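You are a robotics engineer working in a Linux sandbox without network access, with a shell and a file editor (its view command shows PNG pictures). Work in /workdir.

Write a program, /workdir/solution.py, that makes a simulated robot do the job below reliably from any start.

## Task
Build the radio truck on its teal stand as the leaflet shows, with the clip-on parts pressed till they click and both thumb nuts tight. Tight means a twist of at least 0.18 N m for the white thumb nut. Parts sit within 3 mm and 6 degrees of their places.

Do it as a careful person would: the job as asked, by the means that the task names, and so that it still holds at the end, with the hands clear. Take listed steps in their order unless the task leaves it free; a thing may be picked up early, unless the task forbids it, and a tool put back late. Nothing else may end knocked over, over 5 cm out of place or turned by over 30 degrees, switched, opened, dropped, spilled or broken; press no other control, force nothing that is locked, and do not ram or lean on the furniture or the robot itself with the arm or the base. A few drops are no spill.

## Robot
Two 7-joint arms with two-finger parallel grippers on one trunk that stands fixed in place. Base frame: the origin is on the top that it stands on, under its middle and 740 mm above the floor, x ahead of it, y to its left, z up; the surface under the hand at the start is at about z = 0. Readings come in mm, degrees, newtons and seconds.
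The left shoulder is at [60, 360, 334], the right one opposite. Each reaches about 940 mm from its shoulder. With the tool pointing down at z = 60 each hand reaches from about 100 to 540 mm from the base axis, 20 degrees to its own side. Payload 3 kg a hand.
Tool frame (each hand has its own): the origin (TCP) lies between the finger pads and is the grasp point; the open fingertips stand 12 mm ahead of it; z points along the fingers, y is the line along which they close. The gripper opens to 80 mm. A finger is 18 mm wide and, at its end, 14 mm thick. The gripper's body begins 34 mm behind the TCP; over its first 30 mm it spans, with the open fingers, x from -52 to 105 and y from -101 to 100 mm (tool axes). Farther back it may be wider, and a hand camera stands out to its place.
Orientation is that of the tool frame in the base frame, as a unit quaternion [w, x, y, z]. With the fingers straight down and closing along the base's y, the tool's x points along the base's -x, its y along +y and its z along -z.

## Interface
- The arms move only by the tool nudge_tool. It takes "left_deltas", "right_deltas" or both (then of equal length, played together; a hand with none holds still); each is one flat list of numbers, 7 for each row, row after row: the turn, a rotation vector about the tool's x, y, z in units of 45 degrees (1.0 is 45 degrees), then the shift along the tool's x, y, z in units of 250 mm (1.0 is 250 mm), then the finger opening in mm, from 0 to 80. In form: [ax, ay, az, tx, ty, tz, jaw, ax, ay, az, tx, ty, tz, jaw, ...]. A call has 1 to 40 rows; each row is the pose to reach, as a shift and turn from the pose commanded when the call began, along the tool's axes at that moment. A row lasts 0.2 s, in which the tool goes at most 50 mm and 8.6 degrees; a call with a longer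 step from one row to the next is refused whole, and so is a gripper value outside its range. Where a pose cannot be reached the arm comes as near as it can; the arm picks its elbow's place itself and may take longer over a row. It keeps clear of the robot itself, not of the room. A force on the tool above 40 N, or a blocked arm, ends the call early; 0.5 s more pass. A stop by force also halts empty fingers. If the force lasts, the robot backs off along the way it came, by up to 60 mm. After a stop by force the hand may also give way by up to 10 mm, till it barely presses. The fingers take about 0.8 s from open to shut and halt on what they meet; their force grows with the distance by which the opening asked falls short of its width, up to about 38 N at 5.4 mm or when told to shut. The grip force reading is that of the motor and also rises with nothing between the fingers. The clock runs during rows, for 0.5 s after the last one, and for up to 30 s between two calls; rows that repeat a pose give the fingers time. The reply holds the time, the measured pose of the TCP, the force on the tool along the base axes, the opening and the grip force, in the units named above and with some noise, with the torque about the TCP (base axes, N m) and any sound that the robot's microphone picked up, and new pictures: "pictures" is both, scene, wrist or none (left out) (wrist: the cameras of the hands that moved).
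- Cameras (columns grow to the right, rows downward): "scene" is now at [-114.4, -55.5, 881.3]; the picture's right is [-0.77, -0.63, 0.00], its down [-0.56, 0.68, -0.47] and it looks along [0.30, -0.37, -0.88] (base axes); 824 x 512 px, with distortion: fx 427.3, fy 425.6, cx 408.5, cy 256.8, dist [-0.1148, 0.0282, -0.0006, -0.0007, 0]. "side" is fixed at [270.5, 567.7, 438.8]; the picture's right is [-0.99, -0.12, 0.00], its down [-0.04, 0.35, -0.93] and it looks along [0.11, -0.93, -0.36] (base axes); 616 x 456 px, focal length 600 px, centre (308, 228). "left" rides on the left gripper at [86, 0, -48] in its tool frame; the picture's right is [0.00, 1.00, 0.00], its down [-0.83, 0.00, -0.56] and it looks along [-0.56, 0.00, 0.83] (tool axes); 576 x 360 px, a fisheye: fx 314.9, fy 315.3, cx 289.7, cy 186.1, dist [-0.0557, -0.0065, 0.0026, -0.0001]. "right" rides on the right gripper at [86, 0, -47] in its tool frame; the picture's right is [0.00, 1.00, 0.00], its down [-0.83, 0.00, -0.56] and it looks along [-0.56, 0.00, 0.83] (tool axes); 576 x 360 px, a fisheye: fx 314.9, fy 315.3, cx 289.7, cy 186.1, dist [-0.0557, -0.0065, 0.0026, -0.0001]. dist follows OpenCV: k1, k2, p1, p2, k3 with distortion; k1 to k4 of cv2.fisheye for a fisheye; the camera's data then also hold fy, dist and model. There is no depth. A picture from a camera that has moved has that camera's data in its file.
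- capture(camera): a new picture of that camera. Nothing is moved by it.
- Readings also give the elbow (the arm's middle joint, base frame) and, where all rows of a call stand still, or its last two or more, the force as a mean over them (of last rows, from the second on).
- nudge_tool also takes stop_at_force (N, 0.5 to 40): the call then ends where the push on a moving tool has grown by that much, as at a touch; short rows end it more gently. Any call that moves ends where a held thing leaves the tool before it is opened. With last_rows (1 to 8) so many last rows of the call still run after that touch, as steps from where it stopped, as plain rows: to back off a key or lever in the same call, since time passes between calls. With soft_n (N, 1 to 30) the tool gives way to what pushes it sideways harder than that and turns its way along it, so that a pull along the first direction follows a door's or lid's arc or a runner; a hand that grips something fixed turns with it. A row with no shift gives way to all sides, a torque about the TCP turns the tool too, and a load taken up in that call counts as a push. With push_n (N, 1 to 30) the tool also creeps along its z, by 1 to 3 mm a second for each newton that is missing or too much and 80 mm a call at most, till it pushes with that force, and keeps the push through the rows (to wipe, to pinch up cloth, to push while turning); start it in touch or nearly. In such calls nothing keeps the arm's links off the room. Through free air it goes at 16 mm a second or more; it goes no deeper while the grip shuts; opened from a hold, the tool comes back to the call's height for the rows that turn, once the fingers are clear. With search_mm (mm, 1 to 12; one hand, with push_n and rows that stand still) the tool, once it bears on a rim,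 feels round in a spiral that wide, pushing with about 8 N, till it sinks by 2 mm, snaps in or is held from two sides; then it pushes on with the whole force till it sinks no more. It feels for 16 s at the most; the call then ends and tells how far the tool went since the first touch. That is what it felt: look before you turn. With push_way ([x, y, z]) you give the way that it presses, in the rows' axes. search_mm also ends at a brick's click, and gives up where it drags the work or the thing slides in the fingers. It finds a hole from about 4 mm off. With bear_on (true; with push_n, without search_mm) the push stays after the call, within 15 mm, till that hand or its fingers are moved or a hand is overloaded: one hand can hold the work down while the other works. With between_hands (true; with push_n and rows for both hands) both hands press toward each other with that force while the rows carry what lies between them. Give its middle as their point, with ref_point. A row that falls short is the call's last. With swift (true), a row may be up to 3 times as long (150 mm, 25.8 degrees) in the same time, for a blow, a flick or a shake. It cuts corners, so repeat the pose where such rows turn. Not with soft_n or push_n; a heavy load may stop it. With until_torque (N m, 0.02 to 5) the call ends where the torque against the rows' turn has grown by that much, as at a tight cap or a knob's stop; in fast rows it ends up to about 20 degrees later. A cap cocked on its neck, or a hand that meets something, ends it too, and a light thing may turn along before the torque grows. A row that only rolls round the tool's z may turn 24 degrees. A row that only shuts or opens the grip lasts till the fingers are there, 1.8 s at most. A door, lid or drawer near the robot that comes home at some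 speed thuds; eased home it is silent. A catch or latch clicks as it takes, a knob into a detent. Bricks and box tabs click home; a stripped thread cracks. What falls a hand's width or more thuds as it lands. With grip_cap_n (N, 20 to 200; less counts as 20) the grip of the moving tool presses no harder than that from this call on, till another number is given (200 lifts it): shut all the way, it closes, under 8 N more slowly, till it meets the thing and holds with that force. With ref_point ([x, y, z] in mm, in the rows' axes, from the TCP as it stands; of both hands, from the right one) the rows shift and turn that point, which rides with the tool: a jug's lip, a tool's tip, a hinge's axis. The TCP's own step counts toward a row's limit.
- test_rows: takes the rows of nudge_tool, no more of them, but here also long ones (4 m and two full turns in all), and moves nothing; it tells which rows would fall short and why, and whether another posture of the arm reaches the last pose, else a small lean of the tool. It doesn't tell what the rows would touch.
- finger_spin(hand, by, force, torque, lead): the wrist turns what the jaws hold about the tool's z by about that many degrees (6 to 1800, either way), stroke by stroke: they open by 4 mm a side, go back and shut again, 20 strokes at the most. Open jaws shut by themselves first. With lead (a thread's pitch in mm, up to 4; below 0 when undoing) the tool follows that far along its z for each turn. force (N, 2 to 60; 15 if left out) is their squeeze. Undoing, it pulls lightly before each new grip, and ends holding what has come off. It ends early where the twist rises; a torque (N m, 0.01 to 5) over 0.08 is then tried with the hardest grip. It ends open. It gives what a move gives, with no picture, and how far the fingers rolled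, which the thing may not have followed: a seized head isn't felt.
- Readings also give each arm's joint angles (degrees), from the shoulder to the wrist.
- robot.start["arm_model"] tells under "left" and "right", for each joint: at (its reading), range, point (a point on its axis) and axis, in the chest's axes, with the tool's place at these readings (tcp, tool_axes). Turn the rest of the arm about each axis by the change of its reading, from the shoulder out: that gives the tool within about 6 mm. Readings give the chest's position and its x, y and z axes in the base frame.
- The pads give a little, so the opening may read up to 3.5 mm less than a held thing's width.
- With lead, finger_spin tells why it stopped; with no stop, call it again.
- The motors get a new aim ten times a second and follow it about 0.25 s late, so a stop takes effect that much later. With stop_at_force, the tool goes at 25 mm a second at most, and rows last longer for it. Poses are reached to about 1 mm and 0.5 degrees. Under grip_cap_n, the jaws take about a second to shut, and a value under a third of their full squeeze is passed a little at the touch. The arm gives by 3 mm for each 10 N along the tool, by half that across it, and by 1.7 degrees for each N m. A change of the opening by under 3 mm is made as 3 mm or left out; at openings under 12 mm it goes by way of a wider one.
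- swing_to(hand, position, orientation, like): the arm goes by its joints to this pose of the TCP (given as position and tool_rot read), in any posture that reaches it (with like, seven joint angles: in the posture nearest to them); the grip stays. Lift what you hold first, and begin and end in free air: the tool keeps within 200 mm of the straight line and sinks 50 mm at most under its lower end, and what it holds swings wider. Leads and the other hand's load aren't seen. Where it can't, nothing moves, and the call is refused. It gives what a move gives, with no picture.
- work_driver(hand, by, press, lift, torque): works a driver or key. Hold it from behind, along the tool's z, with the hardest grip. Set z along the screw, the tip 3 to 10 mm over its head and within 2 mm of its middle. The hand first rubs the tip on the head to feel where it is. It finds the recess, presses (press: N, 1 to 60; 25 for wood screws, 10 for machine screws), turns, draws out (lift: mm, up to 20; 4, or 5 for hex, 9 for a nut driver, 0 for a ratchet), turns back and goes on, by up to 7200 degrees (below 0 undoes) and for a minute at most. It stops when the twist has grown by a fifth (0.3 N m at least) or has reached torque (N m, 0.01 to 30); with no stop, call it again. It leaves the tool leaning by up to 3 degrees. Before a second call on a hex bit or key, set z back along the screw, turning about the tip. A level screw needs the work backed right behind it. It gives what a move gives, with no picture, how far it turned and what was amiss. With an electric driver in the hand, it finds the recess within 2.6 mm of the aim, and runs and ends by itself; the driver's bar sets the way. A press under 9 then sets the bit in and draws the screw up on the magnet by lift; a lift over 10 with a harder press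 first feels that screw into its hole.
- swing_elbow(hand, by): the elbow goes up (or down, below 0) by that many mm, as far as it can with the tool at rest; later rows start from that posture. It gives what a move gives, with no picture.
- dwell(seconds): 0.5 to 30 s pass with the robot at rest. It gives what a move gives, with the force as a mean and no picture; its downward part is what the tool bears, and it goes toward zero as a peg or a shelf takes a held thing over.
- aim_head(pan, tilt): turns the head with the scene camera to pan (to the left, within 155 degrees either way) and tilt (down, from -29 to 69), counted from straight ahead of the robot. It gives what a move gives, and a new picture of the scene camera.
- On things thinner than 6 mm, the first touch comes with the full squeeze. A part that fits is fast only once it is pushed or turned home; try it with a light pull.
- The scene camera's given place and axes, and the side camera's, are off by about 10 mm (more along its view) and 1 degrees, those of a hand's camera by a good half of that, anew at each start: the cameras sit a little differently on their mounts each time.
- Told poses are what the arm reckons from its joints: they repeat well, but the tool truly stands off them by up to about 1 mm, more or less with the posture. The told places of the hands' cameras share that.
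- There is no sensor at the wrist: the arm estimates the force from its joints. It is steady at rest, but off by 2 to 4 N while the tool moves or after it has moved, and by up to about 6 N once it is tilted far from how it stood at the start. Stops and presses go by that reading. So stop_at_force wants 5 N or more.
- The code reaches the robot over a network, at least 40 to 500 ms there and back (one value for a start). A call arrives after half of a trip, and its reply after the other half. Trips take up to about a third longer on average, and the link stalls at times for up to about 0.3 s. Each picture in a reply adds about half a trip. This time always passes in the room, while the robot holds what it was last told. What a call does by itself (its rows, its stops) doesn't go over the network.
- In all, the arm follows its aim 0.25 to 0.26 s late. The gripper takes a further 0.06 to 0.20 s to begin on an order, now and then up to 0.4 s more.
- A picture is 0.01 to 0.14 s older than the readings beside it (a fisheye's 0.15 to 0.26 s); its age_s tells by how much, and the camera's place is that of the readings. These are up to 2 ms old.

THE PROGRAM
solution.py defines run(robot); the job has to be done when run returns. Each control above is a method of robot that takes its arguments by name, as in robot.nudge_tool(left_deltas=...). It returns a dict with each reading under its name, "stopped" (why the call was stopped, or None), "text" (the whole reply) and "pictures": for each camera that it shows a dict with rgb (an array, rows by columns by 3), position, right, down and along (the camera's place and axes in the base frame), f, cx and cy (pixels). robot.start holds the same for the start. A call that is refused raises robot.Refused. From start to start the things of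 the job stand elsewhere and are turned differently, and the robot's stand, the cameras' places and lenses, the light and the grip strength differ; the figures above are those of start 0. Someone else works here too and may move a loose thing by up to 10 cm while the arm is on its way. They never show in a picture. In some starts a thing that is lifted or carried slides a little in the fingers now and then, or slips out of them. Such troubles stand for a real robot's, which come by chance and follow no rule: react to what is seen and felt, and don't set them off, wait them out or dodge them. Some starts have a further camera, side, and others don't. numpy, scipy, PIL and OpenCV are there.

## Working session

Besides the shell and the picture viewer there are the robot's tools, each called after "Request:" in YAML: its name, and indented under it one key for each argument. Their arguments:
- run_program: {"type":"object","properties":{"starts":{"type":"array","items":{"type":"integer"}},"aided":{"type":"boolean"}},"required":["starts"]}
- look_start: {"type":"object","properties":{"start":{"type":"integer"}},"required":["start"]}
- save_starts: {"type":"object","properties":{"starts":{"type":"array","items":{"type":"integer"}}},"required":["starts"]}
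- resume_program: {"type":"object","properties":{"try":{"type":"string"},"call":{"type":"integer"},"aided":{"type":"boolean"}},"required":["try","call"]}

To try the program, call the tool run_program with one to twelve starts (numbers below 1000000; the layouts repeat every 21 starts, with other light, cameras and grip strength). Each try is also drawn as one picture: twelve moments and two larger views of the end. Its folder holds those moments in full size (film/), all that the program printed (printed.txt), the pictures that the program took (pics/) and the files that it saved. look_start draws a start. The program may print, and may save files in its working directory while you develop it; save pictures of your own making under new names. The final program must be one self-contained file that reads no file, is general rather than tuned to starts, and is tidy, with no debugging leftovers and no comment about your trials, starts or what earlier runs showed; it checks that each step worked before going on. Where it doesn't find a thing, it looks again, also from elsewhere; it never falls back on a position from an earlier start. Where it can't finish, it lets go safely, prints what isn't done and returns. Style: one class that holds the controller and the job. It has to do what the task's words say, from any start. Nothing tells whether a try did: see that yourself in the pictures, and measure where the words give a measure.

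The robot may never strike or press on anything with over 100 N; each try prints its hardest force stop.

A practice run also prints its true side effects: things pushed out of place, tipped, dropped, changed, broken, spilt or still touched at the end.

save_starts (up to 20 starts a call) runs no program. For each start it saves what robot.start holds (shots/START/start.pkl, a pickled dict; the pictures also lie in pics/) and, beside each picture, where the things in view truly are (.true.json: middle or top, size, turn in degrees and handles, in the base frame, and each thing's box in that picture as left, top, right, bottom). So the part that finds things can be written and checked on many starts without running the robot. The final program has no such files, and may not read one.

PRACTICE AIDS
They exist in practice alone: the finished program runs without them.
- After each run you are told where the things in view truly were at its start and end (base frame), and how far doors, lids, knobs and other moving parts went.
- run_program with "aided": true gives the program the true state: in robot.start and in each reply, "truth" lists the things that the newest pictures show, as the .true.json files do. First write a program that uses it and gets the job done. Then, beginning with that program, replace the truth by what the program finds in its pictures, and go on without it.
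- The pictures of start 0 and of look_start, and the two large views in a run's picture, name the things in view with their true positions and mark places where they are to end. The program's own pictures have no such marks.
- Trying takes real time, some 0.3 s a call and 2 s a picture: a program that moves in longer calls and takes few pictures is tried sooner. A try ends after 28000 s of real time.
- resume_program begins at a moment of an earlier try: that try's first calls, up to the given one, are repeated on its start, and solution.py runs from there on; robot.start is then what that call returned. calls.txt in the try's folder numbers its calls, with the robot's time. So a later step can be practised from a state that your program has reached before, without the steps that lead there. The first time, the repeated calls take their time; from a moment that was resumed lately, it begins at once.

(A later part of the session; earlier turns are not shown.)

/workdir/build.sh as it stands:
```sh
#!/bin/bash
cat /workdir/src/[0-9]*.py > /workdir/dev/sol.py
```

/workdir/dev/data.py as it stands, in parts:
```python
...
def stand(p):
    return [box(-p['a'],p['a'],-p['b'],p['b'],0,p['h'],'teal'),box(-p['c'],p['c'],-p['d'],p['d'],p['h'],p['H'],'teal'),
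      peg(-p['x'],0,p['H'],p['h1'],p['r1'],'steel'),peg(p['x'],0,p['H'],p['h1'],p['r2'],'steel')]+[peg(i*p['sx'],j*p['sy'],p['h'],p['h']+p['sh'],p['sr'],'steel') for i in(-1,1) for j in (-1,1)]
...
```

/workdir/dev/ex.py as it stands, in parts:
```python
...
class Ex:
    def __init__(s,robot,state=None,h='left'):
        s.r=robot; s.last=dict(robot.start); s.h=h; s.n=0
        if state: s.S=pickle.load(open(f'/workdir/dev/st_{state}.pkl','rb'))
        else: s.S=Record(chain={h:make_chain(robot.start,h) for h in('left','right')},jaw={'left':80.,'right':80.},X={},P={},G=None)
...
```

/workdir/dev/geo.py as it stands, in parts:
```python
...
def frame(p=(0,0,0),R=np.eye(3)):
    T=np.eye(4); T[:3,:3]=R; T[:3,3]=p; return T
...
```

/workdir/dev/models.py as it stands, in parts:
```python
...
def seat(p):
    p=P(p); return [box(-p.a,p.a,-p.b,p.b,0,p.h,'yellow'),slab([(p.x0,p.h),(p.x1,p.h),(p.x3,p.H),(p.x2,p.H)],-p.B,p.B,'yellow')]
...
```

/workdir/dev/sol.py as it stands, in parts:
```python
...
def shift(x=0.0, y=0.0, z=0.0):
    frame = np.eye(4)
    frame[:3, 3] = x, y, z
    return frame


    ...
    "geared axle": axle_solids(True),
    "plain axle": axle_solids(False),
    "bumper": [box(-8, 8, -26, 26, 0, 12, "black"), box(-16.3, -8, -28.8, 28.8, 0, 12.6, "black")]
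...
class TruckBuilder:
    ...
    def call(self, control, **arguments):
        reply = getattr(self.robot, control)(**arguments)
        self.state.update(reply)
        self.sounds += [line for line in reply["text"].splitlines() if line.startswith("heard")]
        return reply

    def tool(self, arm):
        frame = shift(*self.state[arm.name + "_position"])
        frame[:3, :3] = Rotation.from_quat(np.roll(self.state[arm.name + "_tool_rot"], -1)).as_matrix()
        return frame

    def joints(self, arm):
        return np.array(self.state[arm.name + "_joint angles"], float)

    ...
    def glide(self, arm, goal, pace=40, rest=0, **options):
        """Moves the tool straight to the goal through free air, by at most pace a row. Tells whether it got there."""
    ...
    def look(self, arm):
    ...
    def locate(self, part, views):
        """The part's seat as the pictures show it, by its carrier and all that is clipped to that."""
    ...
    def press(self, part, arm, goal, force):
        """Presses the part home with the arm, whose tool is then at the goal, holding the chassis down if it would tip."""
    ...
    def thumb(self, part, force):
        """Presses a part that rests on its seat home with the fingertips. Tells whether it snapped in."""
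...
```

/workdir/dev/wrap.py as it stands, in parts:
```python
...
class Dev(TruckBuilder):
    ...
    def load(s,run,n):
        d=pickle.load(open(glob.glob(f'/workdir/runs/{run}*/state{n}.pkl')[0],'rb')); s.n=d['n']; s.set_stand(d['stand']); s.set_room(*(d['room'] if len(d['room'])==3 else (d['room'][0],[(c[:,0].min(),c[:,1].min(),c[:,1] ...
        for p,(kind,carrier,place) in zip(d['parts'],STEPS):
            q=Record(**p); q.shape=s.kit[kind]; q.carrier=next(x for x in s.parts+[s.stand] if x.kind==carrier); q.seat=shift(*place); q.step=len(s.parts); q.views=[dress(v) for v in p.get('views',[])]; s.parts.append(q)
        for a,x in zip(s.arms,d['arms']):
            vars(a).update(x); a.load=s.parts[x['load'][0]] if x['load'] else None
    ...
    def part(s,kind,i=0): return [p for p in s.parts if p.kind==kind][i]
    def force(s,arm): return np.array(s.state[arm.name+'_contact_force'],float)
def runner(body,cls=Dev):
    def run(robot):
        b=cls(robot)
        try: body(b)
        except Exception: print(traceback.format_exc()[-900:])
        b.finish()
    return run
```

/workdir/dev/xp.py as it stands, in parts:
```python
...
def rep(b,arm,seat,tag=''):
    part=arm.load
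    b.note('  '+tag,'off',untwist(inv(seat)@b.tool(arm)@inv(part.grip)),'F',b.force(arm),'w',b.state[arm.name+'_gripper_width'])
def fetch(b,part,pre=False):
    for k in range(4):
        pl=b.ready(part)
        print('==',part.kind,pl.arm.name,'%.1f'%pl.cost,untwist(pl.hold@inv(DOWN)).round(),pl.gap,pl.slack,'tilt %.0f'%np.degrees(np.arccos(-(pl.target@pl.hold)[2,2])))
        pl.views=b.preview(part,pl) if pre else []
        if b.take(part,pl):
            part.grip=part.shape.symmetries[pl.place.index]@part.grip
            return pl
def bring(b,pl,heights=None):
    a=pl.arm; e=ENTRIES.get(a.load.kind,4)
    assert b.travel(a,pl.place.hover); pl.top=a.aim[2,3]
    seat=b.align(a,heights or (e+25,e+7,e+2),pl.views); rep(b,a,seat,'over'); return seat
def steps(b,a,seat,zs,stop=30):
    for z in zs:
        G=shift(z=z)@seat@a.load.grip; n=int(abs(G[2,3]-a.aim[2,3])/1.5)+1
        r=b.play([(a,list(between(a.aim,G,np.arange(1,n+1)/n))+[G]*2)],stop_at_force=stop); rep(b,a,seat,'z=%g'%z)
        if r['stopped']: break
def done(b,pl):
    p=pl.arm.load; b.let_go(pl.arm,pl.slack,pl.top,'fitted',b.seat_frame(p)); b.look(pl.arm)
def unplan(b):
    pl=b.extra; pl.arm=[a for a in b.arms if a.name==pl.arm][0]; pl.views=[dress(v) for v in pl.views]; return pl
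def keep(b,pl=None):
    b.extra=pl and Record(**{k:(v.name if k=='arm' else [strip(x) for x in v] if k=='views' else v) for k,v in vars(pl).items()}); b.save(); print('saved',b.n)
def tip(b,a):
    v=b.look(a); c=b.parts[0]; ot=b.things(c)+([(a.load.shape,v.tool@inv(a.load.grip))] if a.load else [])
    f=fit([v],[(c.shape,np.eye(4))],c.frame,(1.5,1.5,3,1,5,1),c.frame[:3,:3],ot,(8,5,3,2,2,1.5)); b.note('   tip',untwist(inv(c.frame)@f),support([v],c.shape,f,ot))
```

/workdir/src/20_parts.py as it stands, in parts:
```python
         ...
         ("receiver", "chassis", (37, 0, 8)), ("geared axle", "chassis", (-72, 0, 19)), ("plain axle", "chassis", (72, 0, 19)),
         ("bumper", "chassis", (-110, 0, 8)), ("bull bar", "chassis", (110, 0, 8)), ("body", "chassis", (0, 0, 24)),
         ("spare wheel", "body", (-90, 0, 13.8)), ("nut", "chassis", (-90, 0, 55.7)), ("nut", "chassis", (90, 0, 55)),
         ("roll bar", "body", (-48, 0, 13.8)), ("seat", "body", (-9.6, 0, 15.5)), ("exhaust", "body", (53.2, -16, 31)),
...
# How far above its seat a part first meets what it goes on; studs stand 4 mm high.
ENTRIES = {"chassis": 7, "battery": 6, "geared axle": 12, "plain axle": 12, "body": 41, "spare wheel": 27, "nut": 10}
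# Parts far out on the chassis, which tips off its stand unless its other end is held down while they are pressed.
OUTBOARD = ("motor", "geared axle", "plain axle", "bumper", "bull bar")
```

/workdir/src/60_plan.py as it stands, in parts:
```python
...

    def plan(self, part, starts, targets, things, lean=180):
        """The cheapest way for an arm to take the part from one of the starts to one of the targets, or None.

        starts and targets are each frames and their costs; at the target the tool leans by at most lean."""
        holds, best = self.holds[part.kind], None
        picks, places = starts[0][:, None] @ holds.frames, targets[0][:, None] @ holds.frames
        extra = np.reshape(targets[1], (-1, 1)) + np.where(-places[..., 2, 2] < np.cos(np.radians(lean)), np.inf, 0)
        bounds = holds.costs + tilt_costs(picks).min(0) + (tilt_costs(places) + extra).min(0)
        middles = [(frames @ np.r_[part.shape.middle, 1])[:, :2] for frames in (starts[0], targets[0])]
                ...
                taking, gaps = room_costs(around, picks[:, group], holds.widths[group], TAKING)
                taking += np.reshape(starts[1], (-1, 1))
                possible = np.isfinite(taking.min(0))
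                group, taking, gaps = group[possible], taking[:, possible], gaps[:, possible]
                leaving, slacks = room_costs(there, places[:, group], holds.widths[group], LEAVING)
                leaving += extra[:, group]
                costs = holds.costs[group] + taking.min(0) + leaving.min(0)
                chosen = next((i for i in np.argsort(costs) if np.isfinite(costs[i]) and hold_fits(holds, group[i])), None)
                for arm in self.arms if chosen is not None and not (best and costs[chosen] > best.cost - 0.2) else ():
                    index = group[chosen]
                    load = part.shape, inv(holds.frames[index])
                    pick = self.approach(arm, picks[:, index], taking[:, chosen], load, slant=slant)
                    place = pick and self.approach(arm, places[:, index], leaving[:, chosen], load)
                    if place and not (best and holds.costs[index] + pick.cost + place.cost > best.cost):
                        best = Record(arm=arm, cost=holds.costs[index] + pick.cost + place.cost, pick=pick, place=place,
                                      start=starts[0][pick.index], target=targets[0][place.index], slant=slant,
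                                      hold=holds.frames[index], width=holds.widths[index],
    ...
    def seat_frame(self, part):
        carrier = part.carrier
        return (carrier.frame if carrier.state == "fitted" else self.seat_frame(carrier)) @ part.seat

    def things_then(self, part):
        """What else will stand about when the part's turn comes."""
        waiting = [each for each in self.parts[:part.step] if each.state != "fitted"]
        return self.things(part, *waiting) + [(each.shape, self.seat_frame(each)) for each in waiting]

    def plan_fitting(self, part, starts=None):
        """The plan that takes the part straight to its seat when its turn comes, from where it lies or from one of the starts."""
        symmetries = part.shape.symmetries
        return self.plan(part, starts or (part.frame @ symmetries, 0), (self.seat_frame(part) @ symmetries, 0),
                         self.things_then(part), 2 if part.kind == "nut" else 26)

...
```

View /workdir/m1.png

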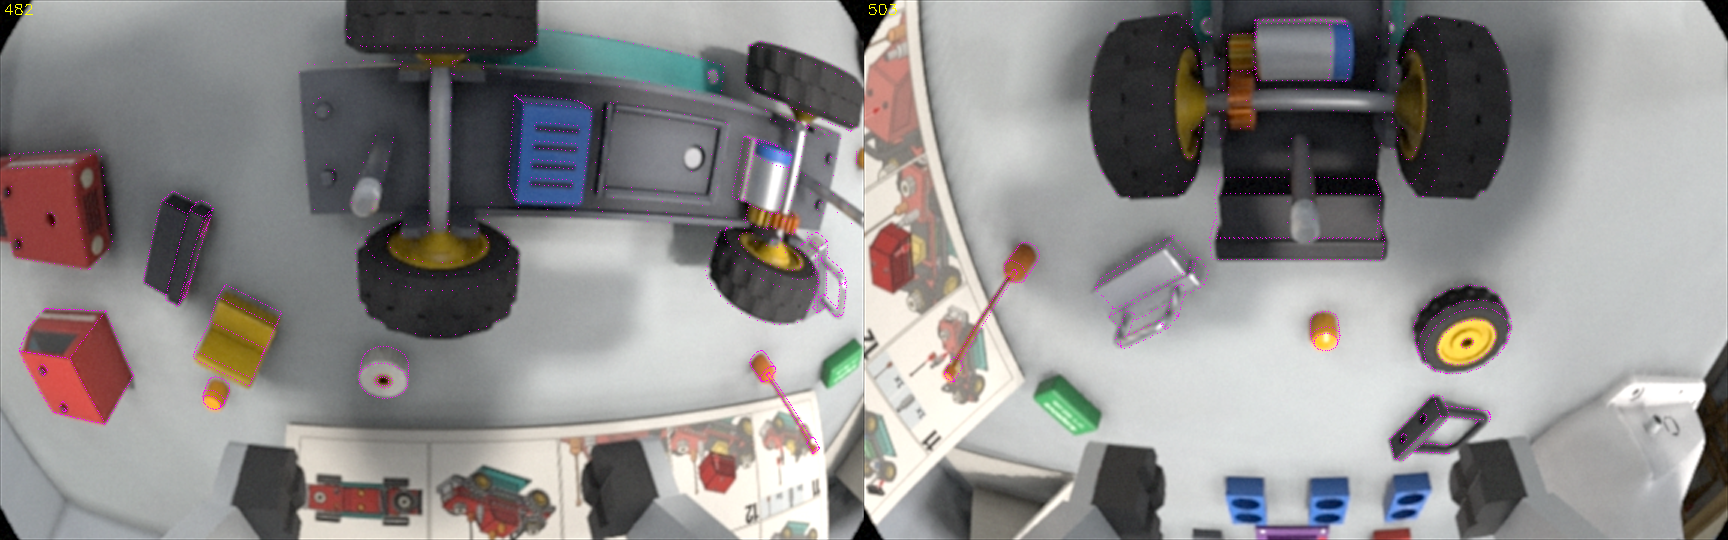

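```bash
cd /workdir; cat > solution.py <<'E'
import sys; sys.path.insert(0,'/workdir/dev')
from xp import *
def body(b):
    b.load('038',503); b.quiet=('place','carrier')
    for a in b.arms: a.aim=b.tool(a)
    PRESSES['plain axle']=PRESSES['plain axle'][1:]
    p=b.parts[5]; print('thumb',b.thumb(p,28)); 
    p=b.parts[6]; print('thumb',b.thumb(p,28)); keep(b)
    p=b.parts[7]
    pl=fetch(b,p); a=pl.arm; seat=bring(b,pl); keep(b,pl)
    steps(b,a,seat,(3,2),6)
    print('press',b.press(p,a,shift(z=1.2)@seat@p.grip,24)); rep(b,a,seat); done(b,pl); keep(b)
run=runner(body)
E
```

```text
(no output)
```

Request:
resume_program:
  try: "038_start1"
  call: 503

```text
start 1: the program ran to its end; ended at 1119 s after 60 calls; force stops 0; side effects: none; picture: runs/039_start1/film.png
truly, at the start (base frame, mm): truck chassis middle [195.0, -251.0, 33.0], turned 110.0 degrees; truck battery middle [469.0, 296.0, 9.0], turned -65.0 degrees; plain axle middle [124.0, 156.0, 27.0], turned -150.0 degrees; geared axle middle [359.0, 279.0, 27.0], turned -130.0 degrees; truck body middle [342.0, -358.0, 18.0], turned 83.0 degrees; spare wheel middle [403.0, 153.0, 9.0], turned -148.0 degrees; truck motor middle [425.0, 62.0, 10.0], turned 23.0 degrees; radio receiver middle [214.0, 17.0, 8.0], turned 114.0 degrees; truck bumper middle [328.0, -166.0, 7.0], turned -1.0 degrees; bull bar middle [434.0, -66.0, 13.0], turned -112.0 degrees; white thumb nut middle [402.0, -2.0, 7.0], turned 54.0 degrees; white thumb nut middle [182.0, -33.0, 7.0], turned -31.0 degrees; truck seat middle [243.0, -70.0, 17.0], turned -95.0 degrees; roll bar middle [219.0, 302.0, 6.0], turned 157.0 degrees; truck aerial middle [469.0, 158.0, 46.0], turned -107.0 degrees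; exhaust stack middle [295.0, 126.0, 7.0], turned 124.0 degrees
truly, at the end (base frame, mm): truck chassis middle [325.0, 0.0, 67.0], turned -90.0 degrees; truck battery middle [479.0, 276.0, 9.0], turned -63.0 degrees; plain axle middle [326.0, -72.0, 53.0], turned -89.0 degrees; geared axle middle [325.0, 72.0, 53.0], turned -90.0 degrees; truck body middle [342.0, -358.0, 18.0], turned 83.0 degrees; spare wheel middle [234.0, 202.0, 9.0], turned 91.0 degrees; truck motor middle [328.0, 58.0, 52.0], turned -89.0 degrees; radio receiver middle [325.0, -37.0, 50.0], turned -90.0 degrees; truck bumper middle [324.0, 115.0, 49.0], turned -90.0 degrees; bull bar middle [322.0, -140.0, 13.0], turned 88.0 degrees; white thumb nut middle [458.0, -97.0, 7.0], turned 43.0 degrees; white thumb nut middle [182.0, -33.0, 7.0], turned -31.0 degrees; truck seat middle [432.0, -173.0, 17.0], turned 150.0 degrees; roll bar middle [219.0, 302.0, 6.0], turned 157.0 degrees; truck aerial middle [469.0, 158.0, 46.0], turned -107.0 degrees; exhaust stack middle [401.0, -427.0, 7.0], turned 0.0 degrees
503 thumb plain axle right 0.94 [0.0 0.0 15.0 0.0 0.0 180.0] 0.00
513 pushed [-0.1 1.2 -1.7] [-3.2 -3.0 21.3] [0.4 -0.8 0.9] [-5.7 7.9 24.3]
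thumb False
519 thumb bumper left 1.23 [-1.0 0.0 24.0 0.0 0.0 150.0] 0.00
532    heard: snap
532 pushed [-0.3 0.7 1.2] [-5.2 5.8 25.3] [0.4 0.1 1.1] [-5.9 -6.5 29.1]
thumb True
saved 537
== bull bar left 1.4 [14.  0. 29.  0.  8.  0.] 8.0 4.0 tilt 8
545 shut 37.70 39.20 30.80 [-0.0 -0.0 -0.2 0.1 0.0 -0.1]
552 grip [0.1 -0.1 0.1 -0.1 -0.2 0.0] [0.17 250]
554 grip [0.6 -0.2 -0.1 0.1 0.6 0.1] [0.18 241]
556 grip [0.1 -0.2 0.2 -0.0 -0.4 0.0] [0.17 224]
557   over off [-0.5 0.3 5.8 -0.1 -0.1 -0.1] F [1.4 -0.3 -0.8] w 37.20
saved 557
558   z=3 off [-0.2 0.1 3.4 -0.1 -0.1 -0.1] F [1.4 -0.5 0.4] w 37.20
559   z=2 off [0.2 0.2 2.4 -0.1 -0.1 -0.1] F [1.2 -0.6 0.8] w 37.20
press False
559    off [0.2 0.2 2.4 -0.1 -0.1 -0.1] F [1.2 -0.6 0.8] w 37.20
saved 563
calls 563 63 s
```

```bash
cd /workdir
python - <<'E'
import re
p='/workdir/src/60_plan.py'; s=open(p).read()
s=s.replace('def plan(self, part, starts, targets, things, lean=180):','def plan(self, part, starts, targets, things, lean=180, arms=None):')
s=s.replace('for arm in self.arms if chosen is not None','for arm in arms or self.arms if chosen is not None')
s=s.replace('''        symmetries = part.shape.symmetries
        return self.plan(part, starts or (part.frame @ symmetries, 0), (self.seat_frame(part) @ symmetries, 0),
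                         self.things_then(part), 2 if part.kind == "nut" else 26)''','''        symmetries, seat = part.shape.symmetries, self.seat_frame(part)
        arms = [self.arms[int(seat[1, 3] < self.stand.frame[1, 3])]] if part.kind in OVERHANGING else self.arms
        return self.plan(part, starts or (part.frame @ symmetries, 0), (seat @ symmetries, 0),
                         self.things_then(part), 2 if part.kind == "nut" else 26, arms)''')
open(p,'w').write(s)
p='/workdir/src/20_parts.py'; s=open(p).read()
s=s.replace('OUTBOARD = ("motor", "geared axle", "plain axle", "bumper", "bull bar")','''OUTBOARD = ("motor", "bumper", "bull bar")
# Parts that would fall off if they were let go before they click.
OVERHANGING = ("bull bar",)''')
open(p,'w').write(s)
E
./build.sh; cat > solution.py <<'E'
import sys; sys.path.insert(0,'/workdir/dev')
from xp import *
def body(b):
    b.load('039',537); b.quiet=('place','carrier')
    for a in b.arms: a.aim=b.tool(a)
    p=b.parts[7]
    pl=fetch(b,p); a=pl.arm; seat=bring(b,pl); keep(b,pl)
    steps(b,a,seat,(3,2),6)
    ok=b.press(p,a,shift(z=1.2)@seat@p.grip,24); print('press',ok); rep(b,a,seat); assert ok; done(b,pl); keep(b)
    p=b.parts[8]; b.quiet=('place',)
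    pl=fetch(b,p,True); a=pl.arm; seat=bring(b,pl); keep(b,pl)
    steps(b,a,seat,(40,38,36,34),6); tip(b,a); keep(b,pl)
run=runner(body)
E
```

```text
(no output)
```

Request:
resume_program:
  try: "039_start1"
  call: 537

```text
start 1: the program ran to its end; ended at 1202 s after 68 calls; force stops 0; side effects: truck body is still touched; picture: runs/040_start1/film.png
truly, at the start (base frame, mm): truck chassis middle [195.0, -251.0, 33.0], turned 110.0 degrees; truck battery middle [469.0, 296.0, 9.0], turned -65.0 degrees; plain axle middle [124.0, 156.0, 27.0], turned -150.0 degrees; geared axle middle [359.0, 279.0, 27.0], turned -130.0 degrees; truck body middle [342.0, -358.0, 18.0], turned 83.0 degrees; spare wheel middle [403.0, 153.0, 9.0], turned -148.0 degrees; truck motor middle [425.0, 62.0, 10.0], turned 23.0 degrees; radio receiver middle [214.0, 17.0, 8.0], turned 114.0 degrees; truck bumper middle [328.0, -166.0, 7.0], turned -1.0 degrees; bull bar middle [434.0, -66.0, 13.0], turned -112.0 degrees; white thumb nut middle [402.0, -2.0, 7.0], turned 54.0 degrees; white thumb nut middle [182.0, -33.0, 7.0], turned -31.0 degrees; truck seat middle [243.0, -70.0, 17.0], turned -95.0 degrees; roll bar middle [219.0, 302.0, 6.0], turned 157.0 degrees; truck aerial middle [469.0, 158.0, 46.0], turned -107.0 degrees; exhaust stack middle [295.0, 126.0, 7.0], turned 124.0 degrees
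truly, at the end (base frame, mm): truck chassis middle [325.0, 0.0, 67.0], turned -89.0 degrees; truck battery middle [479.0, 276.0, 9.0], turned -63.0 degrees; plain axle middle [326.0, -72.0, 53.0], turned -89.0 degrees; geared axle middle [325.0, 73.0, 53.0], turned -89.0 degrees; truck body middle [324.0, 2.0, 111.0], turned -89.0 degrees; spare wheel middle [234.0, 202.0, 9.0], turned 91.0 degrees; truck motor middle [327.0, 58.0, 52.0], turned -89.0 degrees; radio receiver middle [325.0, -37.0, 50.0], turned -90.0 degrees; truck bumper middle [324.0, 115.0, 49.0], turned -89.0 degrees; bull bar middle [326.0, -114.0, 62.0], turned -89.0 degrees; white thumb nut middle [458.0, -97.0, 7.0], turned 43.0 degrees; white thumb nut middle [182.0, -33.0, 7.0], turned -31.0 degrees; truck seat middle [432.0, -173.0, 17.0], turned 150.0 degrees; roll bar middle [219.0, 302.0, 6.0], turned 157.0 degrees; truck aerial middle [469.0, 158.0, 46.0], turned -107.0 degrees; exhaust stack middle [401.0, -427.0, 7.0], turned 0.0 degrees
== bull bar right 1.5 [15.  0. 29.  0. 16.  0.] 8.0 4.0 tilt 16
546 shut 37.70 39.20 30.70 [0.2 0.4 -0.1 0.1 -0.0 -0.2]
551 grip [-0.2 -0.0 -0.2 0.2 0.8 -0.1] [0.33 248]
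553 grip [-0.1 -0.0 -0.2 0.2 -0.3 -0.1] [0.19 235]
555 grip [0.3 -0.1 -0.0 0.1 0.6 -0.1] [0.21 228]
556   over off [0.2 0.7 6.0 0.1 -0.0 -0.2] F [-0.6 -0.3 2.4] w 37.70
saved 556
557   z=3 off [0.3 0.3 3.1 0.1 -0.0 -0.2] F [-0.9 -0.4 4.0] w 37.70
558   z=2 off [0.4 0.2 1.9 0.1 -0.0 -0.2] F [-0.3 -0.1 2.1] w 37.70
564    heard: snap
564 pushed [-0.4 -1.0 -1.8] [-4.8 -5.6 24.6] [-0.4 -0.0 0.8] [-4.5 6.5 22.8]
press True
568    off [0.2 -0.2 1.1 0.1 -0.2 -0.2] F [-0.4 -0.9 0.4] w 37.70
saved 572
== body left 0.9 [-10.   0.  17.   0.   0.   0.] 8.0 4.0 tilt 0
590 shut 55.40 55.40 30.90 [-0.3 0.1 0.3 -0.1 0.1 0.2]
595 grip [-0.0 0.3 -0.2 -0.1 -0.0 0.0] [0.50 153]
595 carrier [-0.4 -1.0 -0.6 0.0 -0.0 0.7] [0.30 826]
597 grip [0.0 0.2 -0.0 -0.0 -0.1 0.1] [0.50 153]
597 carrier [-0.4 -1.0 -0.6 0.0 -0.0 0.7] [0.30 826]
599 grip [0.4 -0.2 -0.1 0.2 -0.2 -0.1] [0.49 153]
599 carrier [-0.4 -1.0 -0.6 0.0 -0.0 0.7] [0.30 826]
600   over off [-0.3 -0.0 43.3 -0.0 -0.3 0.2] F [0.6 0.5 -0.5] w 55.40
saved 600
601   z=40 off [-0.3 -0.1 40.5 -0.0 -0.3 0.2] F [1.1 0.3 -0.4] w 55.40
602   z=38 off [-0.3 -0.2 38.3 -0.0 -0.3 0.2] F [0.7 0.4 -1.0] w 55.40
603   z=36 off [-0.4 -0.1 36.1 -0.0 -0.3 0.2] F [0.8 0.5 -1.1] w 55.40
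604   z=34 off [-0.4 -0.2 34.4 -0.0 -0.3 0.2] F [0.5 0.3 -0.6] w 55.40
605    tip [-0.0 0.0 0.0 0.0 0.0 -0.0] [0.00 0]
saved 605
calls 605 75 s
```

```bash
cd /workdir; cat > solution.py <<'E'
import sys; sys.path.insert(0,'/workdir/dev')
from xp import *
def body(b):
    b.load('040',605); b.quiet=('place',)
    pl=unplan(b); a=pl.arm; p=a.load; seat=b.locate(p,pl.views)
    steps(b,a,seat,(31,28,20,12,8,5,3,1,-1,-3),7); b.look(a); keep(b,pl)
    b.glide(a,shift(z=2)@a.aim); done(b,pl); keep(b)
run=runner(body)
E
```

```text
(no output)
```

Request:
resume_program:
  try: "040_start1"
  call: 605

```text
start 1: the program ran to its end; ended at 1230 s after 16 calls; force stops 0; side effects: none; picture: runs/041_start1/film.png
truly, at the start (base frame, mm): truck chassis middle [195.0, -251.0, 33.0], turned 110.0 degrees; truck battery middle [469.0, 296.0, 9.0], turned -65.0 degrees; plain axle middle [124.0, 156.0, 27.0], turned -150.0 degrees; geared axle middle [359.0, 279.0, 27.0], turned -130.0 degrees; truck body middle [342.0, -358.0, 18.0], turned 83.0 degrees; spare wheel middle [403.0, 153.0, 9.0], turned -148.0 degrees; truck motor middle [425.0, 62.0, 10.0], turned 23.0 degrees; radio receiver middle [214.0, 17.0, 8.0], turned 114.0 degrees; truck bumper middle [328.0, -166.0, 7.0], turned -1.0 degrees; bull bar middle [434.0, -66.0, 13.0], turned -112.0 degrees; white thumb nut middle [402.0, -2.0, 7.0], turned 54.0 degrees; white thumb nut middle [182.0, -33.0, 7.0], turned -31.0 degrees; truck seat middle [243.0, -70.0, 17.0], turned -95.0 degrees; roll bar middle [219.0, 302.0, 6.0], turned 157.0 degrees; truck aerial middle [469.0, 158.0, 46.0], turned -107.0 degrees; exhaust stack middle [295.0, 126.0, 7.0], turned 124.0 degrees
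truly, at the end (base frame, mm): truck chassis middle [325.0, 1.0, 67.0], turned -89.0 degrees; truck battery middle [479.0, 276.0, 9.0], turned -63.0 degrees; plain axle middle [326.0, -72.0, 53.0], turned -89.0 degrees; geared axle middle [325.0, 73.0, 53.0], turned -89.0 degrees; truck body middle [325.0, 2.0, 74.0], turned -89.0 degrees; spare wheel middle [234.0, 202.0, 9.0], turned 91.0 degrees; truck motor middle [327.0, 58.0, 52.0], turned -89.0 degrees; truck bumper middle [323.0, 115.0, 49.0], turned -89.0 degrees; bull bar middle [326.0, -114.0, 62.0], turned -89.0 degrees; white thumb nut middle [458.0, -97.0, 7.0], turned 43.0 degrees; white thumb nut middle [182.0, -33.0, 7.0], turned -31.0 degrees; truck seat middle [432.0, -173.0, 17.0], turned 150.0 degrees; roll bar middle [219.0, 302.0, 6.0], turned 157.0 degrees; truck aerial middle [469.0, 158.0, 46.0], turned -107.0 degrees; exhaust stack middle [401.0, -427.0, 7.0], turned 0.0 degrees; truck cab middle [458.0, -311.0, 27.0], turned -89.0 degrees
605 carrier [-0.4 -1.0 -0.6 0.0 -0.0 0.7] [0.30 826]
606   z=31 off [-0.3 -0.2 31.1 -0.0 -0.3 0.2] F [0.7 0.9 -1.1] w 55.40
607   z=28 off [-0.5 -0.5 28.3 -0.0 -0.3 0.2] F [1.5 1.3 -1.2] w 55.40
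608   z=20 off [-0.6 -0.1 20.6 -0.0 -0.3 0.2] F [0.6 0.9 -0.9] w 55.40
609   z=12 off [-0.5 0.1 12.5 -0.0 -0.3 0.2] F [0.5 0.9 -0.8] w 55.40
610   z=8 off [-0.5 -0.0 8.6 -0.0 -0.3 0.2] F [1.0 1.0 -1.1] w 55.40
611   z=5 off [-0.8 -0.1 5.3 -0.0 -0.3 0.2] F [1.8 1.0 -0.4] w 55.40
612   z=3 off [-0.6 -0.0 3.6 -0.0 -0.3 0.2] F [1.5 1.1 0.0] w 55.40
613   z=1 off [-0.5 -0.1 1.0 -0.0 -0.3 0.2] F [1.8 1.2 -0.2] w 55.40
614   z=-1 off [-0.4 0.1 -0.7 -0.0 -0.3 0.2] F [0.8 1.2 0.6] w 55.40
615   z=-3 off [-0.3 0.2 -1.7 0.1 -0.3 0.2] F [0.9 1.2 2.9] w 55.40
saved 616
saved 621
calls 621 15 s
```

```bash
cd /workdir; sed -i 's/("body", "chassis", (0, 0, 24))/("body", "chassis", (0, 0, 22.6))/; s/(-90, 0, 55.7)/(-90, 0, 54.3)/; s/(90, 0, 55))/(90, 0, 53.6))/; s/"body": 41,/"body": 42,/; s/"spare wheel": 27, "nut": 10}/"spare wheel": 28, "nut": 11}/' src/20_parts.py; ./build.sh; cat > solution.py <<'E'
import sys; sys.path.insert(0,'/workdir/dev')
from xp import *
def body(b):
    b.load('041',621); b.quiet=('place',); b.parts[8].frame=b.seat_frame(b.parts[8])
    for a in b.arms: a.aim=b.tool(a)
    p=b.parts[9]
    pl=fetch(b,p,True); a=pl.arm; seat=bring(b,pl); keep(b,pl)
    steps(b,a,seat,(27,25,23,15,8,4,2,0,-2),7); b.glide(a,shift(z=2)@a.aim); done(b,pl); keep(b)
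    p=b.parts[10]
    pl=fetch(b,p,True); a=pl.arm; seat=bring(b,pl); keep(b,pl)
    steps(b,a,seat,(11,10,9,8,7),7); keep(b,pl)
run=runner(body)
E
```

```text
(no output)
```

Request:
resume_program:
  try: "041_start1"
  call: 621

```text
start 1: the program ran to its end; ended at 1350 s after 68 calls; force stops 0; side effects: truck nut0 is still touched; picture: runs/042_start1/film.png
truly, at the start (base frame, mm): truck chassis middle [195.0, -251.0, 33.0], turned 110.0 degrees; truck battery middle [469.0, 296.0, 9.0], turned -65.0 degrees; plain axle middle [124.0, 156.0, 27.0], turned -150.0 degrees; geared axle middle [359.0, 279.0, 27.0], turned -130.0 degrees; truck body middle [342.0, -358.0, 18.0], turned 83.0 degrees; spare wheel middle [403.0, 153.0, 9.0], turned -148.0 degrees; truck motor middle [425.0, 62.0, 10.0], turned 23.0 degrees; radio receiver middle [214.0, 17.0, 8.0], turned 114.0 degrees; truck bumper middle [328.0, -166.0, 7.0], turned -1.0 degrees; bull bar middle [434.0, -66.0, 13.0], turned -112.0 degrees; white thumb nut middle [402.0, -2.0, 7.0], turned 54.0 degrees; white thumb nut middle [182.0, -33.0, 7.0], turned -31.0 degrees; truck seat middle [243.0, -70.0, 17.0], turned -95.0 degrees; roll bar middle [219.0, 302.0, 6.0], turned 157.0 degrees; truck aerial middle [469.0, 158.0, 46.0], turned -107.0 degrees; exhaust stack middle [295.0, 126.0, 7.0], turned 124.0 degrees
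truly, at the end (base frame, mm): truck chassis middle [325.0, 0.0, 67.0], turned -90.0 degrees; truck battery middle [479.0, 276.0, 9.0], turned -63.0 degrees; plain axle middle [326.0, -72.0, 53.0], turned -89.0 degrees; geared axle middle [325.0, 73.0, 53.0], turned -90.0 degrees; truck body middle [325.0, 2.0, 74.0], turned -90.0 degrees; spare wheel middle [325.0, 91.0, 79.0], turned 136.0 degrees; truck motor middle [328.0, 58.0, 52.0], turned -89.0 degrees; radio receiver middle [325.0, -37.0, 50.0], turned -90.0 degrees; truck bumper middle [325.0, 115.0, 49.0], turned -90.0 degrees; bull bar middle [325.0, -114.0, 62.0], turned -90.0 degrees; white thumb nut middle [325.0, 90.0, 102.0], turned -106.0 degrees; white thumb nut middle [182.0, -33.0, 7.0], turned -31.0 degrees; truck seat middle [432.0, -173.0, 17.0], turned 150.0 degrees; roll bar middle [219.0, 302.0, 6.0], turned 157.0 degrees; truck aerial middle [469.0, 158.0, 46.0], turned -107.0 degrees; exhaust stack middle [401.0, -427.0, 7.0], turned 0.0 degrees
== spare wheel right 0.4 [-1.  0. 17.  0. -8.  0.] 8.0 4.0 tilt 8
638 shut 51.70 53.60 31.50 [0.2 0.2 0.1 0.1 -0.1 0.1]
642 grip [-0.4 0.3 0.0 0.2 0.2 -0.0] [0.43 228]
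642 carrier [-0.4 -0.2 -1.2 -0.0 0.1 0.9] [0.58 1385]
644 grip [-0.1 0.2 0.2 0.0 -0.1 0.0] [0.42 226]
644 carrier [-0.4 -0.2 -1.1 -0.0 0.0 0.9] [0.58 1749]
646 grip [-0.0 0.0 0.0 -0.0 -0.0 0.0] [0.41 225]
646 carrier [-0.5 -0.0 -0.7 0.0 0.2 0.8] [0.57 2073]
647   over off [0.1 -0.3 30.4 -0.0 -0.2 -0.0] F [-0.6 0.7 2.8] w 51.70
saved 647
648   z=27 off [0.0 -0.3 27.1 -0.0 -0.2 -0.0] F [-0.4 0.7 2.9] w 51.70
649   z=25 off [-0.1 -0.4 25.5 -0.0 -0.2 -0.0] F [-0.6 0.4 3.1] w 51.70
650   z=23 off [0.2 0.3 22.7 -0.0 -0.2 -0.0] F [-1.7 0.5 2.6] w 51.70
651   z=15 off [-0.1 0.5 15.1 -0.0 -0.2 -0.0] F [-0.9 0.4 1.8] w 51.70
652   z=8 off [0.3 0.4 8.3 -0.0 -0.2 -0.0] F [-0.3 0.4 2.0] w 51.70
653   z=4 off [0.3 0.3 4.1 -0.0 -0.2 -0.0] F [-0.3 0.5 2.3] w 51.70
654   z=2 off [0.4 0.3 1.6 -0.0 -0.2 -0.0] F [-0.5 0.1 2.5] w 51.70
655   z=0 off [0.3 0.3 0.1 -0.0 -0.2 -0.0] F [-0.2 0.5 2.4] w 51.70
656   z=-2 off [-0.1 0.5 -0.8 -0.0 -0.2 -0.0] F [-0.2 0.5 5.0] w 51.70
saved 661
== nut right 0.1 [ 0.  0. 15.  0.  0.  0.] 8.0 4.0 tilt 0
675 shut 24.70 25.80 30.90 [0.2 0.3 0.3 -0.1 -0.0 -0.2]
679 grip [-0.2 0.1 -0.2 -0.0 1.7 0.0] [0.60 77]
679 carrier [0.1 0.3 -0.0 0.1 0.1 0.3] [0.63 166]
681 grip [0.0 0.3 -0.2 -0.0 1.0 -0.0] [0.69 78]
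681 carrier [0.1 0.3 -0.0 0.1 0.2 0.3] [0.62 216]
683 grip [0.1 0.2 -0.1 -0.0 0.3 -0.0] [0.64 80]
683 carrier [0.1 0.3 0.0 0.1 0.2 0.3] [0.57 275]
684   over off [0.1 0.1 13.0 0.3 0.2 0.2] F [0.2 0.7 2.1] w 24.70
saved 684
685   z=11 off [0.3 0.1 11.4 0.2 0.2 0.2] F [0.1 0.5 2.4] w 24.70
686   z=10 off [0.1 0.1 9.8 0.2 0.2 0.2] F [-0.4 0.4 2.5] w 24.70
687   z=9 off [0.2 0.1 9.0 0.2 0.2 0.2] F [-0.4 0.6 2.0] w 24.70
688   z=8 off [0.1 0.0 7.9 0.2 0.2 0.2] F [-0.3 0.6 2.0] w 24.70
689   z=7 off [0.2 0.0 6.2 0.2 0.2 0.2] F [-0.5 0.2 -0.3] w 24.70
saved 689
calls 689 57 s
```

```bash
cd /workdir; cat > solution.py <<'E'
import sys; sys.path.insert(0,'/workdir/dev')
from xp import *
def tr(b,name):
    for t in b.truth:
        if name in str(t.get('name',t)) and abs(t['middle'][0]-325)<10: print('   truth',{k:v for k,v in t.items() if k in('middle','turn','turned','turn_deg')} or t)
def body(b):
    b.load('042',689); b.quiet=('place',)
    pl=unplan(b); a=pl.arm; p=a.load; seat=b.locate(p,pl.views)
    print(b.joints(a)); b.look(a); print([t for t in b.truth if 'nut' in str(t)][:1])
    for k in range(2):
        r=b.call('finger_spin',hand=a.name,by=360,force=20,torque=0.25,lead=1.0); a.aim=b.tool(a); a.jaw=b.state[a.name+'_gripper_width']
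        print([l for l in r['text'].splitlines() if not l.startswith(('left','right','chest','head'))], b.tool(a)[:3,3], b.joints(a)[6],a.jaw,b.force(a))
        b.look(a); tr(b,'nut')
    keep(b,pl)
run=runner(body)
E
```

```text
(no output)
```

Request:
resume_program:
  try: "042_start1"
  call: 689
  aided: true

```text
start 1: the program ran to its end; ended at 1354 s after 3 calls; force stops 0; side effects: none; picture: runs/043_start1/film.png
truly, at the start (base frame, mm): truck chassis middle [195.0, -251.0, 33.0], turned 110.0 degrees; truck battery middle [469.0, 296.0, 9.0], turned -65.0 degrees; plain axle middle [124.0, 156.0, 27.0], turned -150.0 degrees; geared axle middle [359.0, 279.0, 27.0], turned -130.0 degrees; truck body middle [342.0, -358.0, 18.0], turned 83.0 degrees; spare wheel middle [403.0, 153.0, 9.0], turned -148.0 degrees; truck motor middle [425.0, 62.0, 10.0], turned 23.0 degrees; radio receiver middle [214.0, 17.0, 8.0], turned 114.0 degrees; truck bumper middle [328.0, -166.0, 7.0], turned -1.0 degrees; bull bar middle [434.0, -66.0, 13.0], turned -112.0 degrees; white thumb nut middle [402.0, -2.0, 7.0], turned 54.0 degrees; white thumb nut middle [182.0, -33.0, 7.0], turned -31.0 degrees; truck seat middle [243.0, -70.0, 17.0], turned -95.0 degrees; roll bar middle [219.0, 302.0, 6.0], turned 157.0 degrees; truck aerial middle [469.0, 158.0, 46.0], turned -107.0 degrees; exhaust stack middle [295.0, 126.0, 7.0], turned 124.0 degrees
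truly, at the end (base frame, mm): truck chassis middle [325.0, 1.0, 67.0], turned -90.0 degrees; truck battery middle [479.0, 276.0, 9.0], turned -63.0 degrees; plain axle middle [326.0, -72.0, 53.0], turned -89.0 degrees; geared axle middle [325.0, 73.0, 53.0], turned -90.0 degrees; truck body middle [325.0, 2.0, 74.0], turned -90.0 degrees; spare wheel middle [325.0, 91.0, 79.0], turned 136.0 degrees; truck bumper middle [324.0, 115.0, 49.0], turned -90.0 degrees; bull bar middle [325.0, -114.0, 62.0], turned -90.0 degrees; white thumb nut middle [463.0, -75.0, 7.0], turned 58.0 degrees; white thumb nut middle [182.0, -33.0, 7.0], turned -31.0 degrees; truck seat middle [432.0, -173.0, 17.0], turned 150.0 degrees; roll bar middle [219.0, 302.0, 6.0], turned 157.0 degrees; truck aerial middle [469.0, 158.0, 46.0], turned -107.0 degrees; exhaust stack middle [401.0, -427.0, 7.0], turned 0.0 degrees; truck cab middle [458.0, -311.0, 27.0], turned -89.0 degrees; roof beacon middle [310.0, 202.0, 9.0], turned -86.0 degrees
689 carrier [0.1 0.3 0.0 0.1 0.2 0.3] [0.57 275]
[ 31.4  16.2   3.6 142.3  -1.9  18.9 -10.3]
[{'name': 'white thumb nut', 'centre': [463.0, -75.0, 7.0], 'size': [26.0, 26.0, 14.0], 'yaw': 58.0, 'tilt': 0, 'foot_top_z': [0.0, 14.0]}]
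691   stopped the jaws are shut, and hold nothing
['clock: 1352.8', 'stops so far: 1', 'fingers rolled: 0.0', 'strokes: 0', 'stopped: the jaws are shut, and hold nothing'] [452.5 -80.9  84.5] -10.3 0.0 [-0.8  0.6  2.1]
Traceback (most recent call last):
  File "/workdir/dev/wrap.py", line 57, in run
    try: body(b)
         ~~~~^^^
  File "solution.py", line 13, in body
    b.look(a); tr(b,'nut')
               ~~^^^^^^^^^
  File "solution.py", line 5, in tr
    if name in str(t.get('name',t)) and abs(t['middle'][0]-325)<10: print('   truth',{k:v for k,v in t.items() if k in('middle','turn','turned','turn_deg')} or t)
                                            ~^^^^^^^^^^
KeyError: 'middle'

calls 692 6 s
```

```bash
cd /workdir; cat > solution.py <<'E'
import sys; sys.path.insert(0,'/workdir/dev')
from xp import *
def tr(b,name):
    for t in b.truth:
        if name in t['name'] and t['centre'][2]>60: print('   truth',t['centre'],t['yaw'],t['tilt'])
def body(b):
    b.load('042',661); b.quiet=('place','carrier','grip')
    for a in b.arms: a.aim=b.tool(a)
    p=b.parts[10]
    pl=fetch(b,p,True); a=pl.arm; seat=bring(b,pl)
    steps(b,a,seat,(11,9,8,7,6),7); keep(b,pl); b.look(a); tr(b,'nut')
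    for k in range(4):
        r=b.call('finger_spin',hand=a.name,by=360,force=20,torque=0.25,lead=1.0); a.aim=b.tool(a); a.jaw=b.state[a.name+'_gripper_width']
        print([l for l in r['text'].splitlines() if not l.startswith(('left','right','chest','head'))], b.tool(a)[:3,3], b.joints(a)[6],a.jaw,b.force(a))
        b.look(a); tr(b,'nut')
        if r['stopped']: break
    keep(b,pl)
run=runner(body)
E
```

```text
(no output)
```

Request:
resume_program:
  try: "042_start1"
  call: 661
  aided: true

```text
start 1: the program ran to its end; ended at 1468 s after 37 calls; force stops 0; side effects: none; picture: runs/044_start1/film.png
truly, at the start (base frame, mm): truck chassis middle [195.0, -251.0, 33.0], turned 110.0 degrees; truck battery middle [469.0, 296.0, 9.0], turned -65.0 degrees; plain axle middle [124.0, 156.0, 27.0], turned -150.0 degrees; geared axle middle [359.0, 279.0, 27.0], turned -130.0 degrees; truck body middle [342.0, -358.0, 18.0], turned 83.0 degrees; spare wheel middle [403.0, 153.0, 9.0], turned -148.0 degrees; truck motor middle [425.0, 62.0, 10.0], turned 23.0 degrees; radio receiver middle [214.0, 17.0, 8.0], turned 114.0 degrees; truck bumper middle [328.0, -166.0, 7.0], turned -1.0 degrees; bull bar middle [434.0, -66.0, 13.0], turned -112.0 degrees; white thumb nut middle [402.0, -2.0, 7.0], turned 54.0 degrees; white thumb nut middle [182.0, -33.0, 7.0], turned -31.0 degrees; truck seat middle [243.0, -70.0, 17.0], turned -95.0 degrees; roll bar middle [219.0, 302.0, 6.0], turned 157.0 degrees; truck aerial middle [469.0, 158.0, 46.0], turned -107.0 degrees; exhaust stack middle [295.0, 126.0, 7.0], turned 124.0 degrees
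truly, at the end (base frame, mm): truck chassis middle [325.0, 0.0, 67.0], turned -91.0 degrees; truck battery middle [479.0, 276.0, 9.0], turned -63.0 degrees; plain axle middle [324.0, -72.0, 53.0], turned -91.0 degrees; geared axle middle [327.0, 72.0, 53.0], turned -91.0 degrees; truck body middle [325.0, 2.0, 74.0], turned -91.0 degrees; spare wheel middle [327.0, 89.0, 79.0], turned 135.0 degrees; truck bumper middle [327.0, 115.0, 49.0], turned -91.0 degrees; bull bar middle [323.0, -114.0, 62.0], turned -91.0 degrees; white thumb nut middle [326.0, 90.0, 97.0], turned -105.0 degrees; white thumb nut middle [182.0, -33.0, 7.0], turned -31.0 degrees; truck seat middle [432.0, -173.0, 17.0], turned 150.0 degrees; roll bar middle [219.0, 302.0, 6.0], turned 157.0 degrees; truck aerial middle [469.0, 158.0, 46.0], turned -107.0 degrees; exhaust stack middle [401.0, -427.0, 7.0], turned 0.0 degrees; truck cab middle [458.0, -311.0, 27.0], turned -89.0 degrees; roof beacon middle [310.0, 202.0, 9.0], turned -86.0 degrees
== nut right 0.1 [ 0.  0. 15.  0.  0.  0.] 8.0 4.0 tilt 0
675 shut 24.70 25.80 31.00 [0.1 0.1 -0.1 0.0 0.1 0.0]
684   over off [0.5 0.4 13.5 0.2 -0.2 0.0] F [-0.4 0.3 2.7] w 24.70
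685   z=11 off [-0.5 0.2 11.0 0.2 -0.2 0.0] F [-0.3 0.4 2.3] w 24.70
686   z=9 off [-0.3 0.1 8.7 0.2 -0.2 0.0] F [-0.1 0.2 2.5] w 24.70
687   z=8 off [-0.3 0.4 7.6 0.2 -0.2 0.0] F [0.1 0.4 2.0] w 24.70
688   z=7 off [0.0 0.3 6.3 0.2 -0.1 0.0] F [-0.1 -0.8 0.3] w 24.70
689   z=6 off [-0.1 0.3 6.2 0.3 -0.1 0.0] F [-0.4 -0.4 1.9] w 24.70
saved 689
   truth [325.0, 91.0, 101.0] -106.0 0
['clock: 1373.3', 'stops so far: 1', 'fingers rolled: 360.0', 'strokes: 3'] [325.6  89.7 109. ] -3.8 38.7 [0.8 0.2 1.9]
   truth [326.0, 90.0, 100.0] -106.0 0
['clock: 1404.7', 'stops so far: 1', 'fingers rolled: 360.0', 'strokes: 4'] [326.2  90.2 107.3] -5.1 38.7 [ 0.6 -0.3  2. ]
   truth [326.0, 90.0, 99.0] -105.0 0
['clock: 1435.7', 'stops so far: 1', 'fingers rolled: 360.0', 'strokes: 4'] [327.   90.9 106.2] -4.6 38.7 [0.  0.7 2.6]
   truth [326.0, 90.0, 98.0] -105.0 0
['clock: 1466.7', 'stops so far: 1', 'fingers rolled: 360.0', 'strokes: 4'] [327.3  90.8 104.6] -4.9 38.7 [0.9 0.4 1.6]
   truth [326.0, 90.0, 97.0] -105.0 0
saved 698
calls 698 111 s
```

```bash
cd /workdir
cat > solution.py <<'E'
import sys; sys.path.insert(0,'/workdir/dev')
from xp import *
def tr(b,name):
    for t in b.truth:
        if name in t['name'] and t['centre'][2]>60: print('   truth',t['centre'],t['yaw'],t['tilt'])
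def spin(b,a,by):
    r=b.call('finger_spin',hand=a.name,by=by,force=20,torque=0.25,lead=1.0); a.aim=b.tool(a); a.jaw=b.state[a.name+'_gripper_width']
    print([l for l in r['text'].splitlines() if not l.startswith(('left','right','chest','head'))], b.tool(a)[:3,3], b.joints(a)[6],a.jaw,b.force(a),b.state[a.name+'_moment'],[k for k in r if not k.startswith(('left','right'))])
    b.look(a); tr(b,'nut'); return r
def body(b):
    b.load('044',698); b.quiet=('place','carrier','grip')
    pl=unplan(b); a=pl.arm; p=a.load; seat=b.locate(p,pl.views)
    b.glide(a,shift(z=2)@seat@p.grip,rest=2); print(a.aim[:3,3])
    spin(b,a,1800); keep(b,pl)
    spin(b,a,90)
    done(b,pl); keep(b)
run=runner(body)
E
```

```text
(no output)
```

Request:
resume_program:
  try: "044_start1"
  call: 698
  aided: true

```text
start 1: the program ran to its end; ended at 1574 s after 9 calls; force stops 0; side effects: none; picture: runs/045_start1/film.png
truly, at the start (base frame, mm): truck chassis middle [195.0, -251.0, 33.0], turned 110.0 degrees; truck battery middle [469.0, 296.0, 9.0], turned -65.0 degrees; plain axle middle [124.0, 156.0, 27.0], turned -150.0 degrees; geared axle middle [359.0, 279.0, 27.0], turned -130.0 degrees; truck body middle [342.0, -358.0, 18.0], turned 83.0 degrees; spare wheel middle [403.0, 153.0, 9.0], turned -148.0 degrees; truck motor middle [425.0, 62.0, 10.0], turned 23.0 degrees; radio receiver middle [214.0, 17.0, 8.0], turned 114.0 degrees; truck bumper middle [328.0, -166.0, 7.0], turned -1.0 degrees; bull bar middle [434.0, -66.0, 13.0], turned -112.0 degrees; white thumb nut middle [402.0, -2.0, 7.0], turned 54.0 degrees; white thumb nut middle [182.0, -33.0, 7.0], turned -31.0 degrees; truck seat middle [243.0, -70.0, 17.0], turned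 -95.0 degrees; roll bar middle [219.0, 302.0, 6.0], turned 157.0 degrees; truck aerial middle [469.0, 158.0, 46.0], turned -107.0 degrees; exhaust stack middle [295.0, 126.0, 7.0], turned 124.0 degrees
truly, at the end (base frame, mm): truck chassis middle [325.0, 0.0, 67.0], turned -90.0 degrees; truck battery middle [479.0, 276.0, 9.0], turned -63.0 degrees; plain axle middle [326.0, -72.0, 53.0], turned -90.0 degrees; geared axle middle [326.0, 72.0, 53.0], turned -90.0 degrees; truck body middle [325.0, 1.0, 74.0], turned -90.0 degrees; spare wheel middle [326.0, 89.0, 79.0], turned 136.0 degrees; truck bumper middle [326.0, 114.0, 49.0], turned -90.0 degrees; bull bar middle [325.0, -115.0, 62.0], turned -90.0 degrees; white thumb nut middle [326.0, 90.0, 95.0], turned -106.0 degrees; white thumb nut middle [182.0, -33.0, 7.0], turned -31.0 degrees; truck seat middle [432.0, -173.0, 17.0], turned 150.0 degrees; roll bar middle [219.0, 302.0, 6.0], turned 157.0 degrees; truck aerial middle [469.0, 158.0, 46.0], turned -107.0 degrees; exhaust stack middle [401.0, -427.0, 7.0], turned 0.0 degrees; truck cab middle [458.0, -311.0, 27.0], turned -89.0 degrees; roof beacon middle [310.0, 202.0, 9.0], turned -86.0 degrees
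699   short right [325.2 90.9 105.6] [0.1 0.7 0.3] 19.04 [130 53 -71 126 65 58 119] [(row 22: the arm would meet the robot's body; short by 0.0 mm and 4.0 degrees)]
[325.2  90.9 105.6]
700   stopped the twist at the wrist rose to the torque asked for
['clock: 1552.7', 'stops so far: 1', 'fingers rolled: 744.0', 'strokes: 8', 'stopped: the twist at the wrist rose to the torque asked for'] [327.2  89.1 104. ] -53.6 39.8 [-0.1 -0.8  1.9] [0.0, 0.0, 0.0] ['stopped', 'text', 'clock', 'chest position', 'chest axes', 'head pan, tilt', 'stops so far', 'fingers rolled', 'strokes', 'truth', 'pictures']
   truth [325.0, 90.0, 95.0] -106.0 0
saved 701
702   stopped the twist at the wrist rose to the torque asked for
['clock: 1567.7', 'stops so far: 1', 'fingers rolled: 22.0', 'strokes: 2', 'stopped: the twist at the wrist rose to the torque asked for'] [326.7  89.6 104.2] -27.3 39.0 [0.8 0.4 0.9] [-0.06, 0.14, 0.05] ['stopped', 'text', 'clock', 'chest position', 'chest axes', 'head pan, tilt', 'stops so far', 'fingers rolled', 'strokes', 'truth', 'pictures']
   truth [326.0, 90.0, 95.0] -106.0 0
saved 707
calls 707 57 s
```

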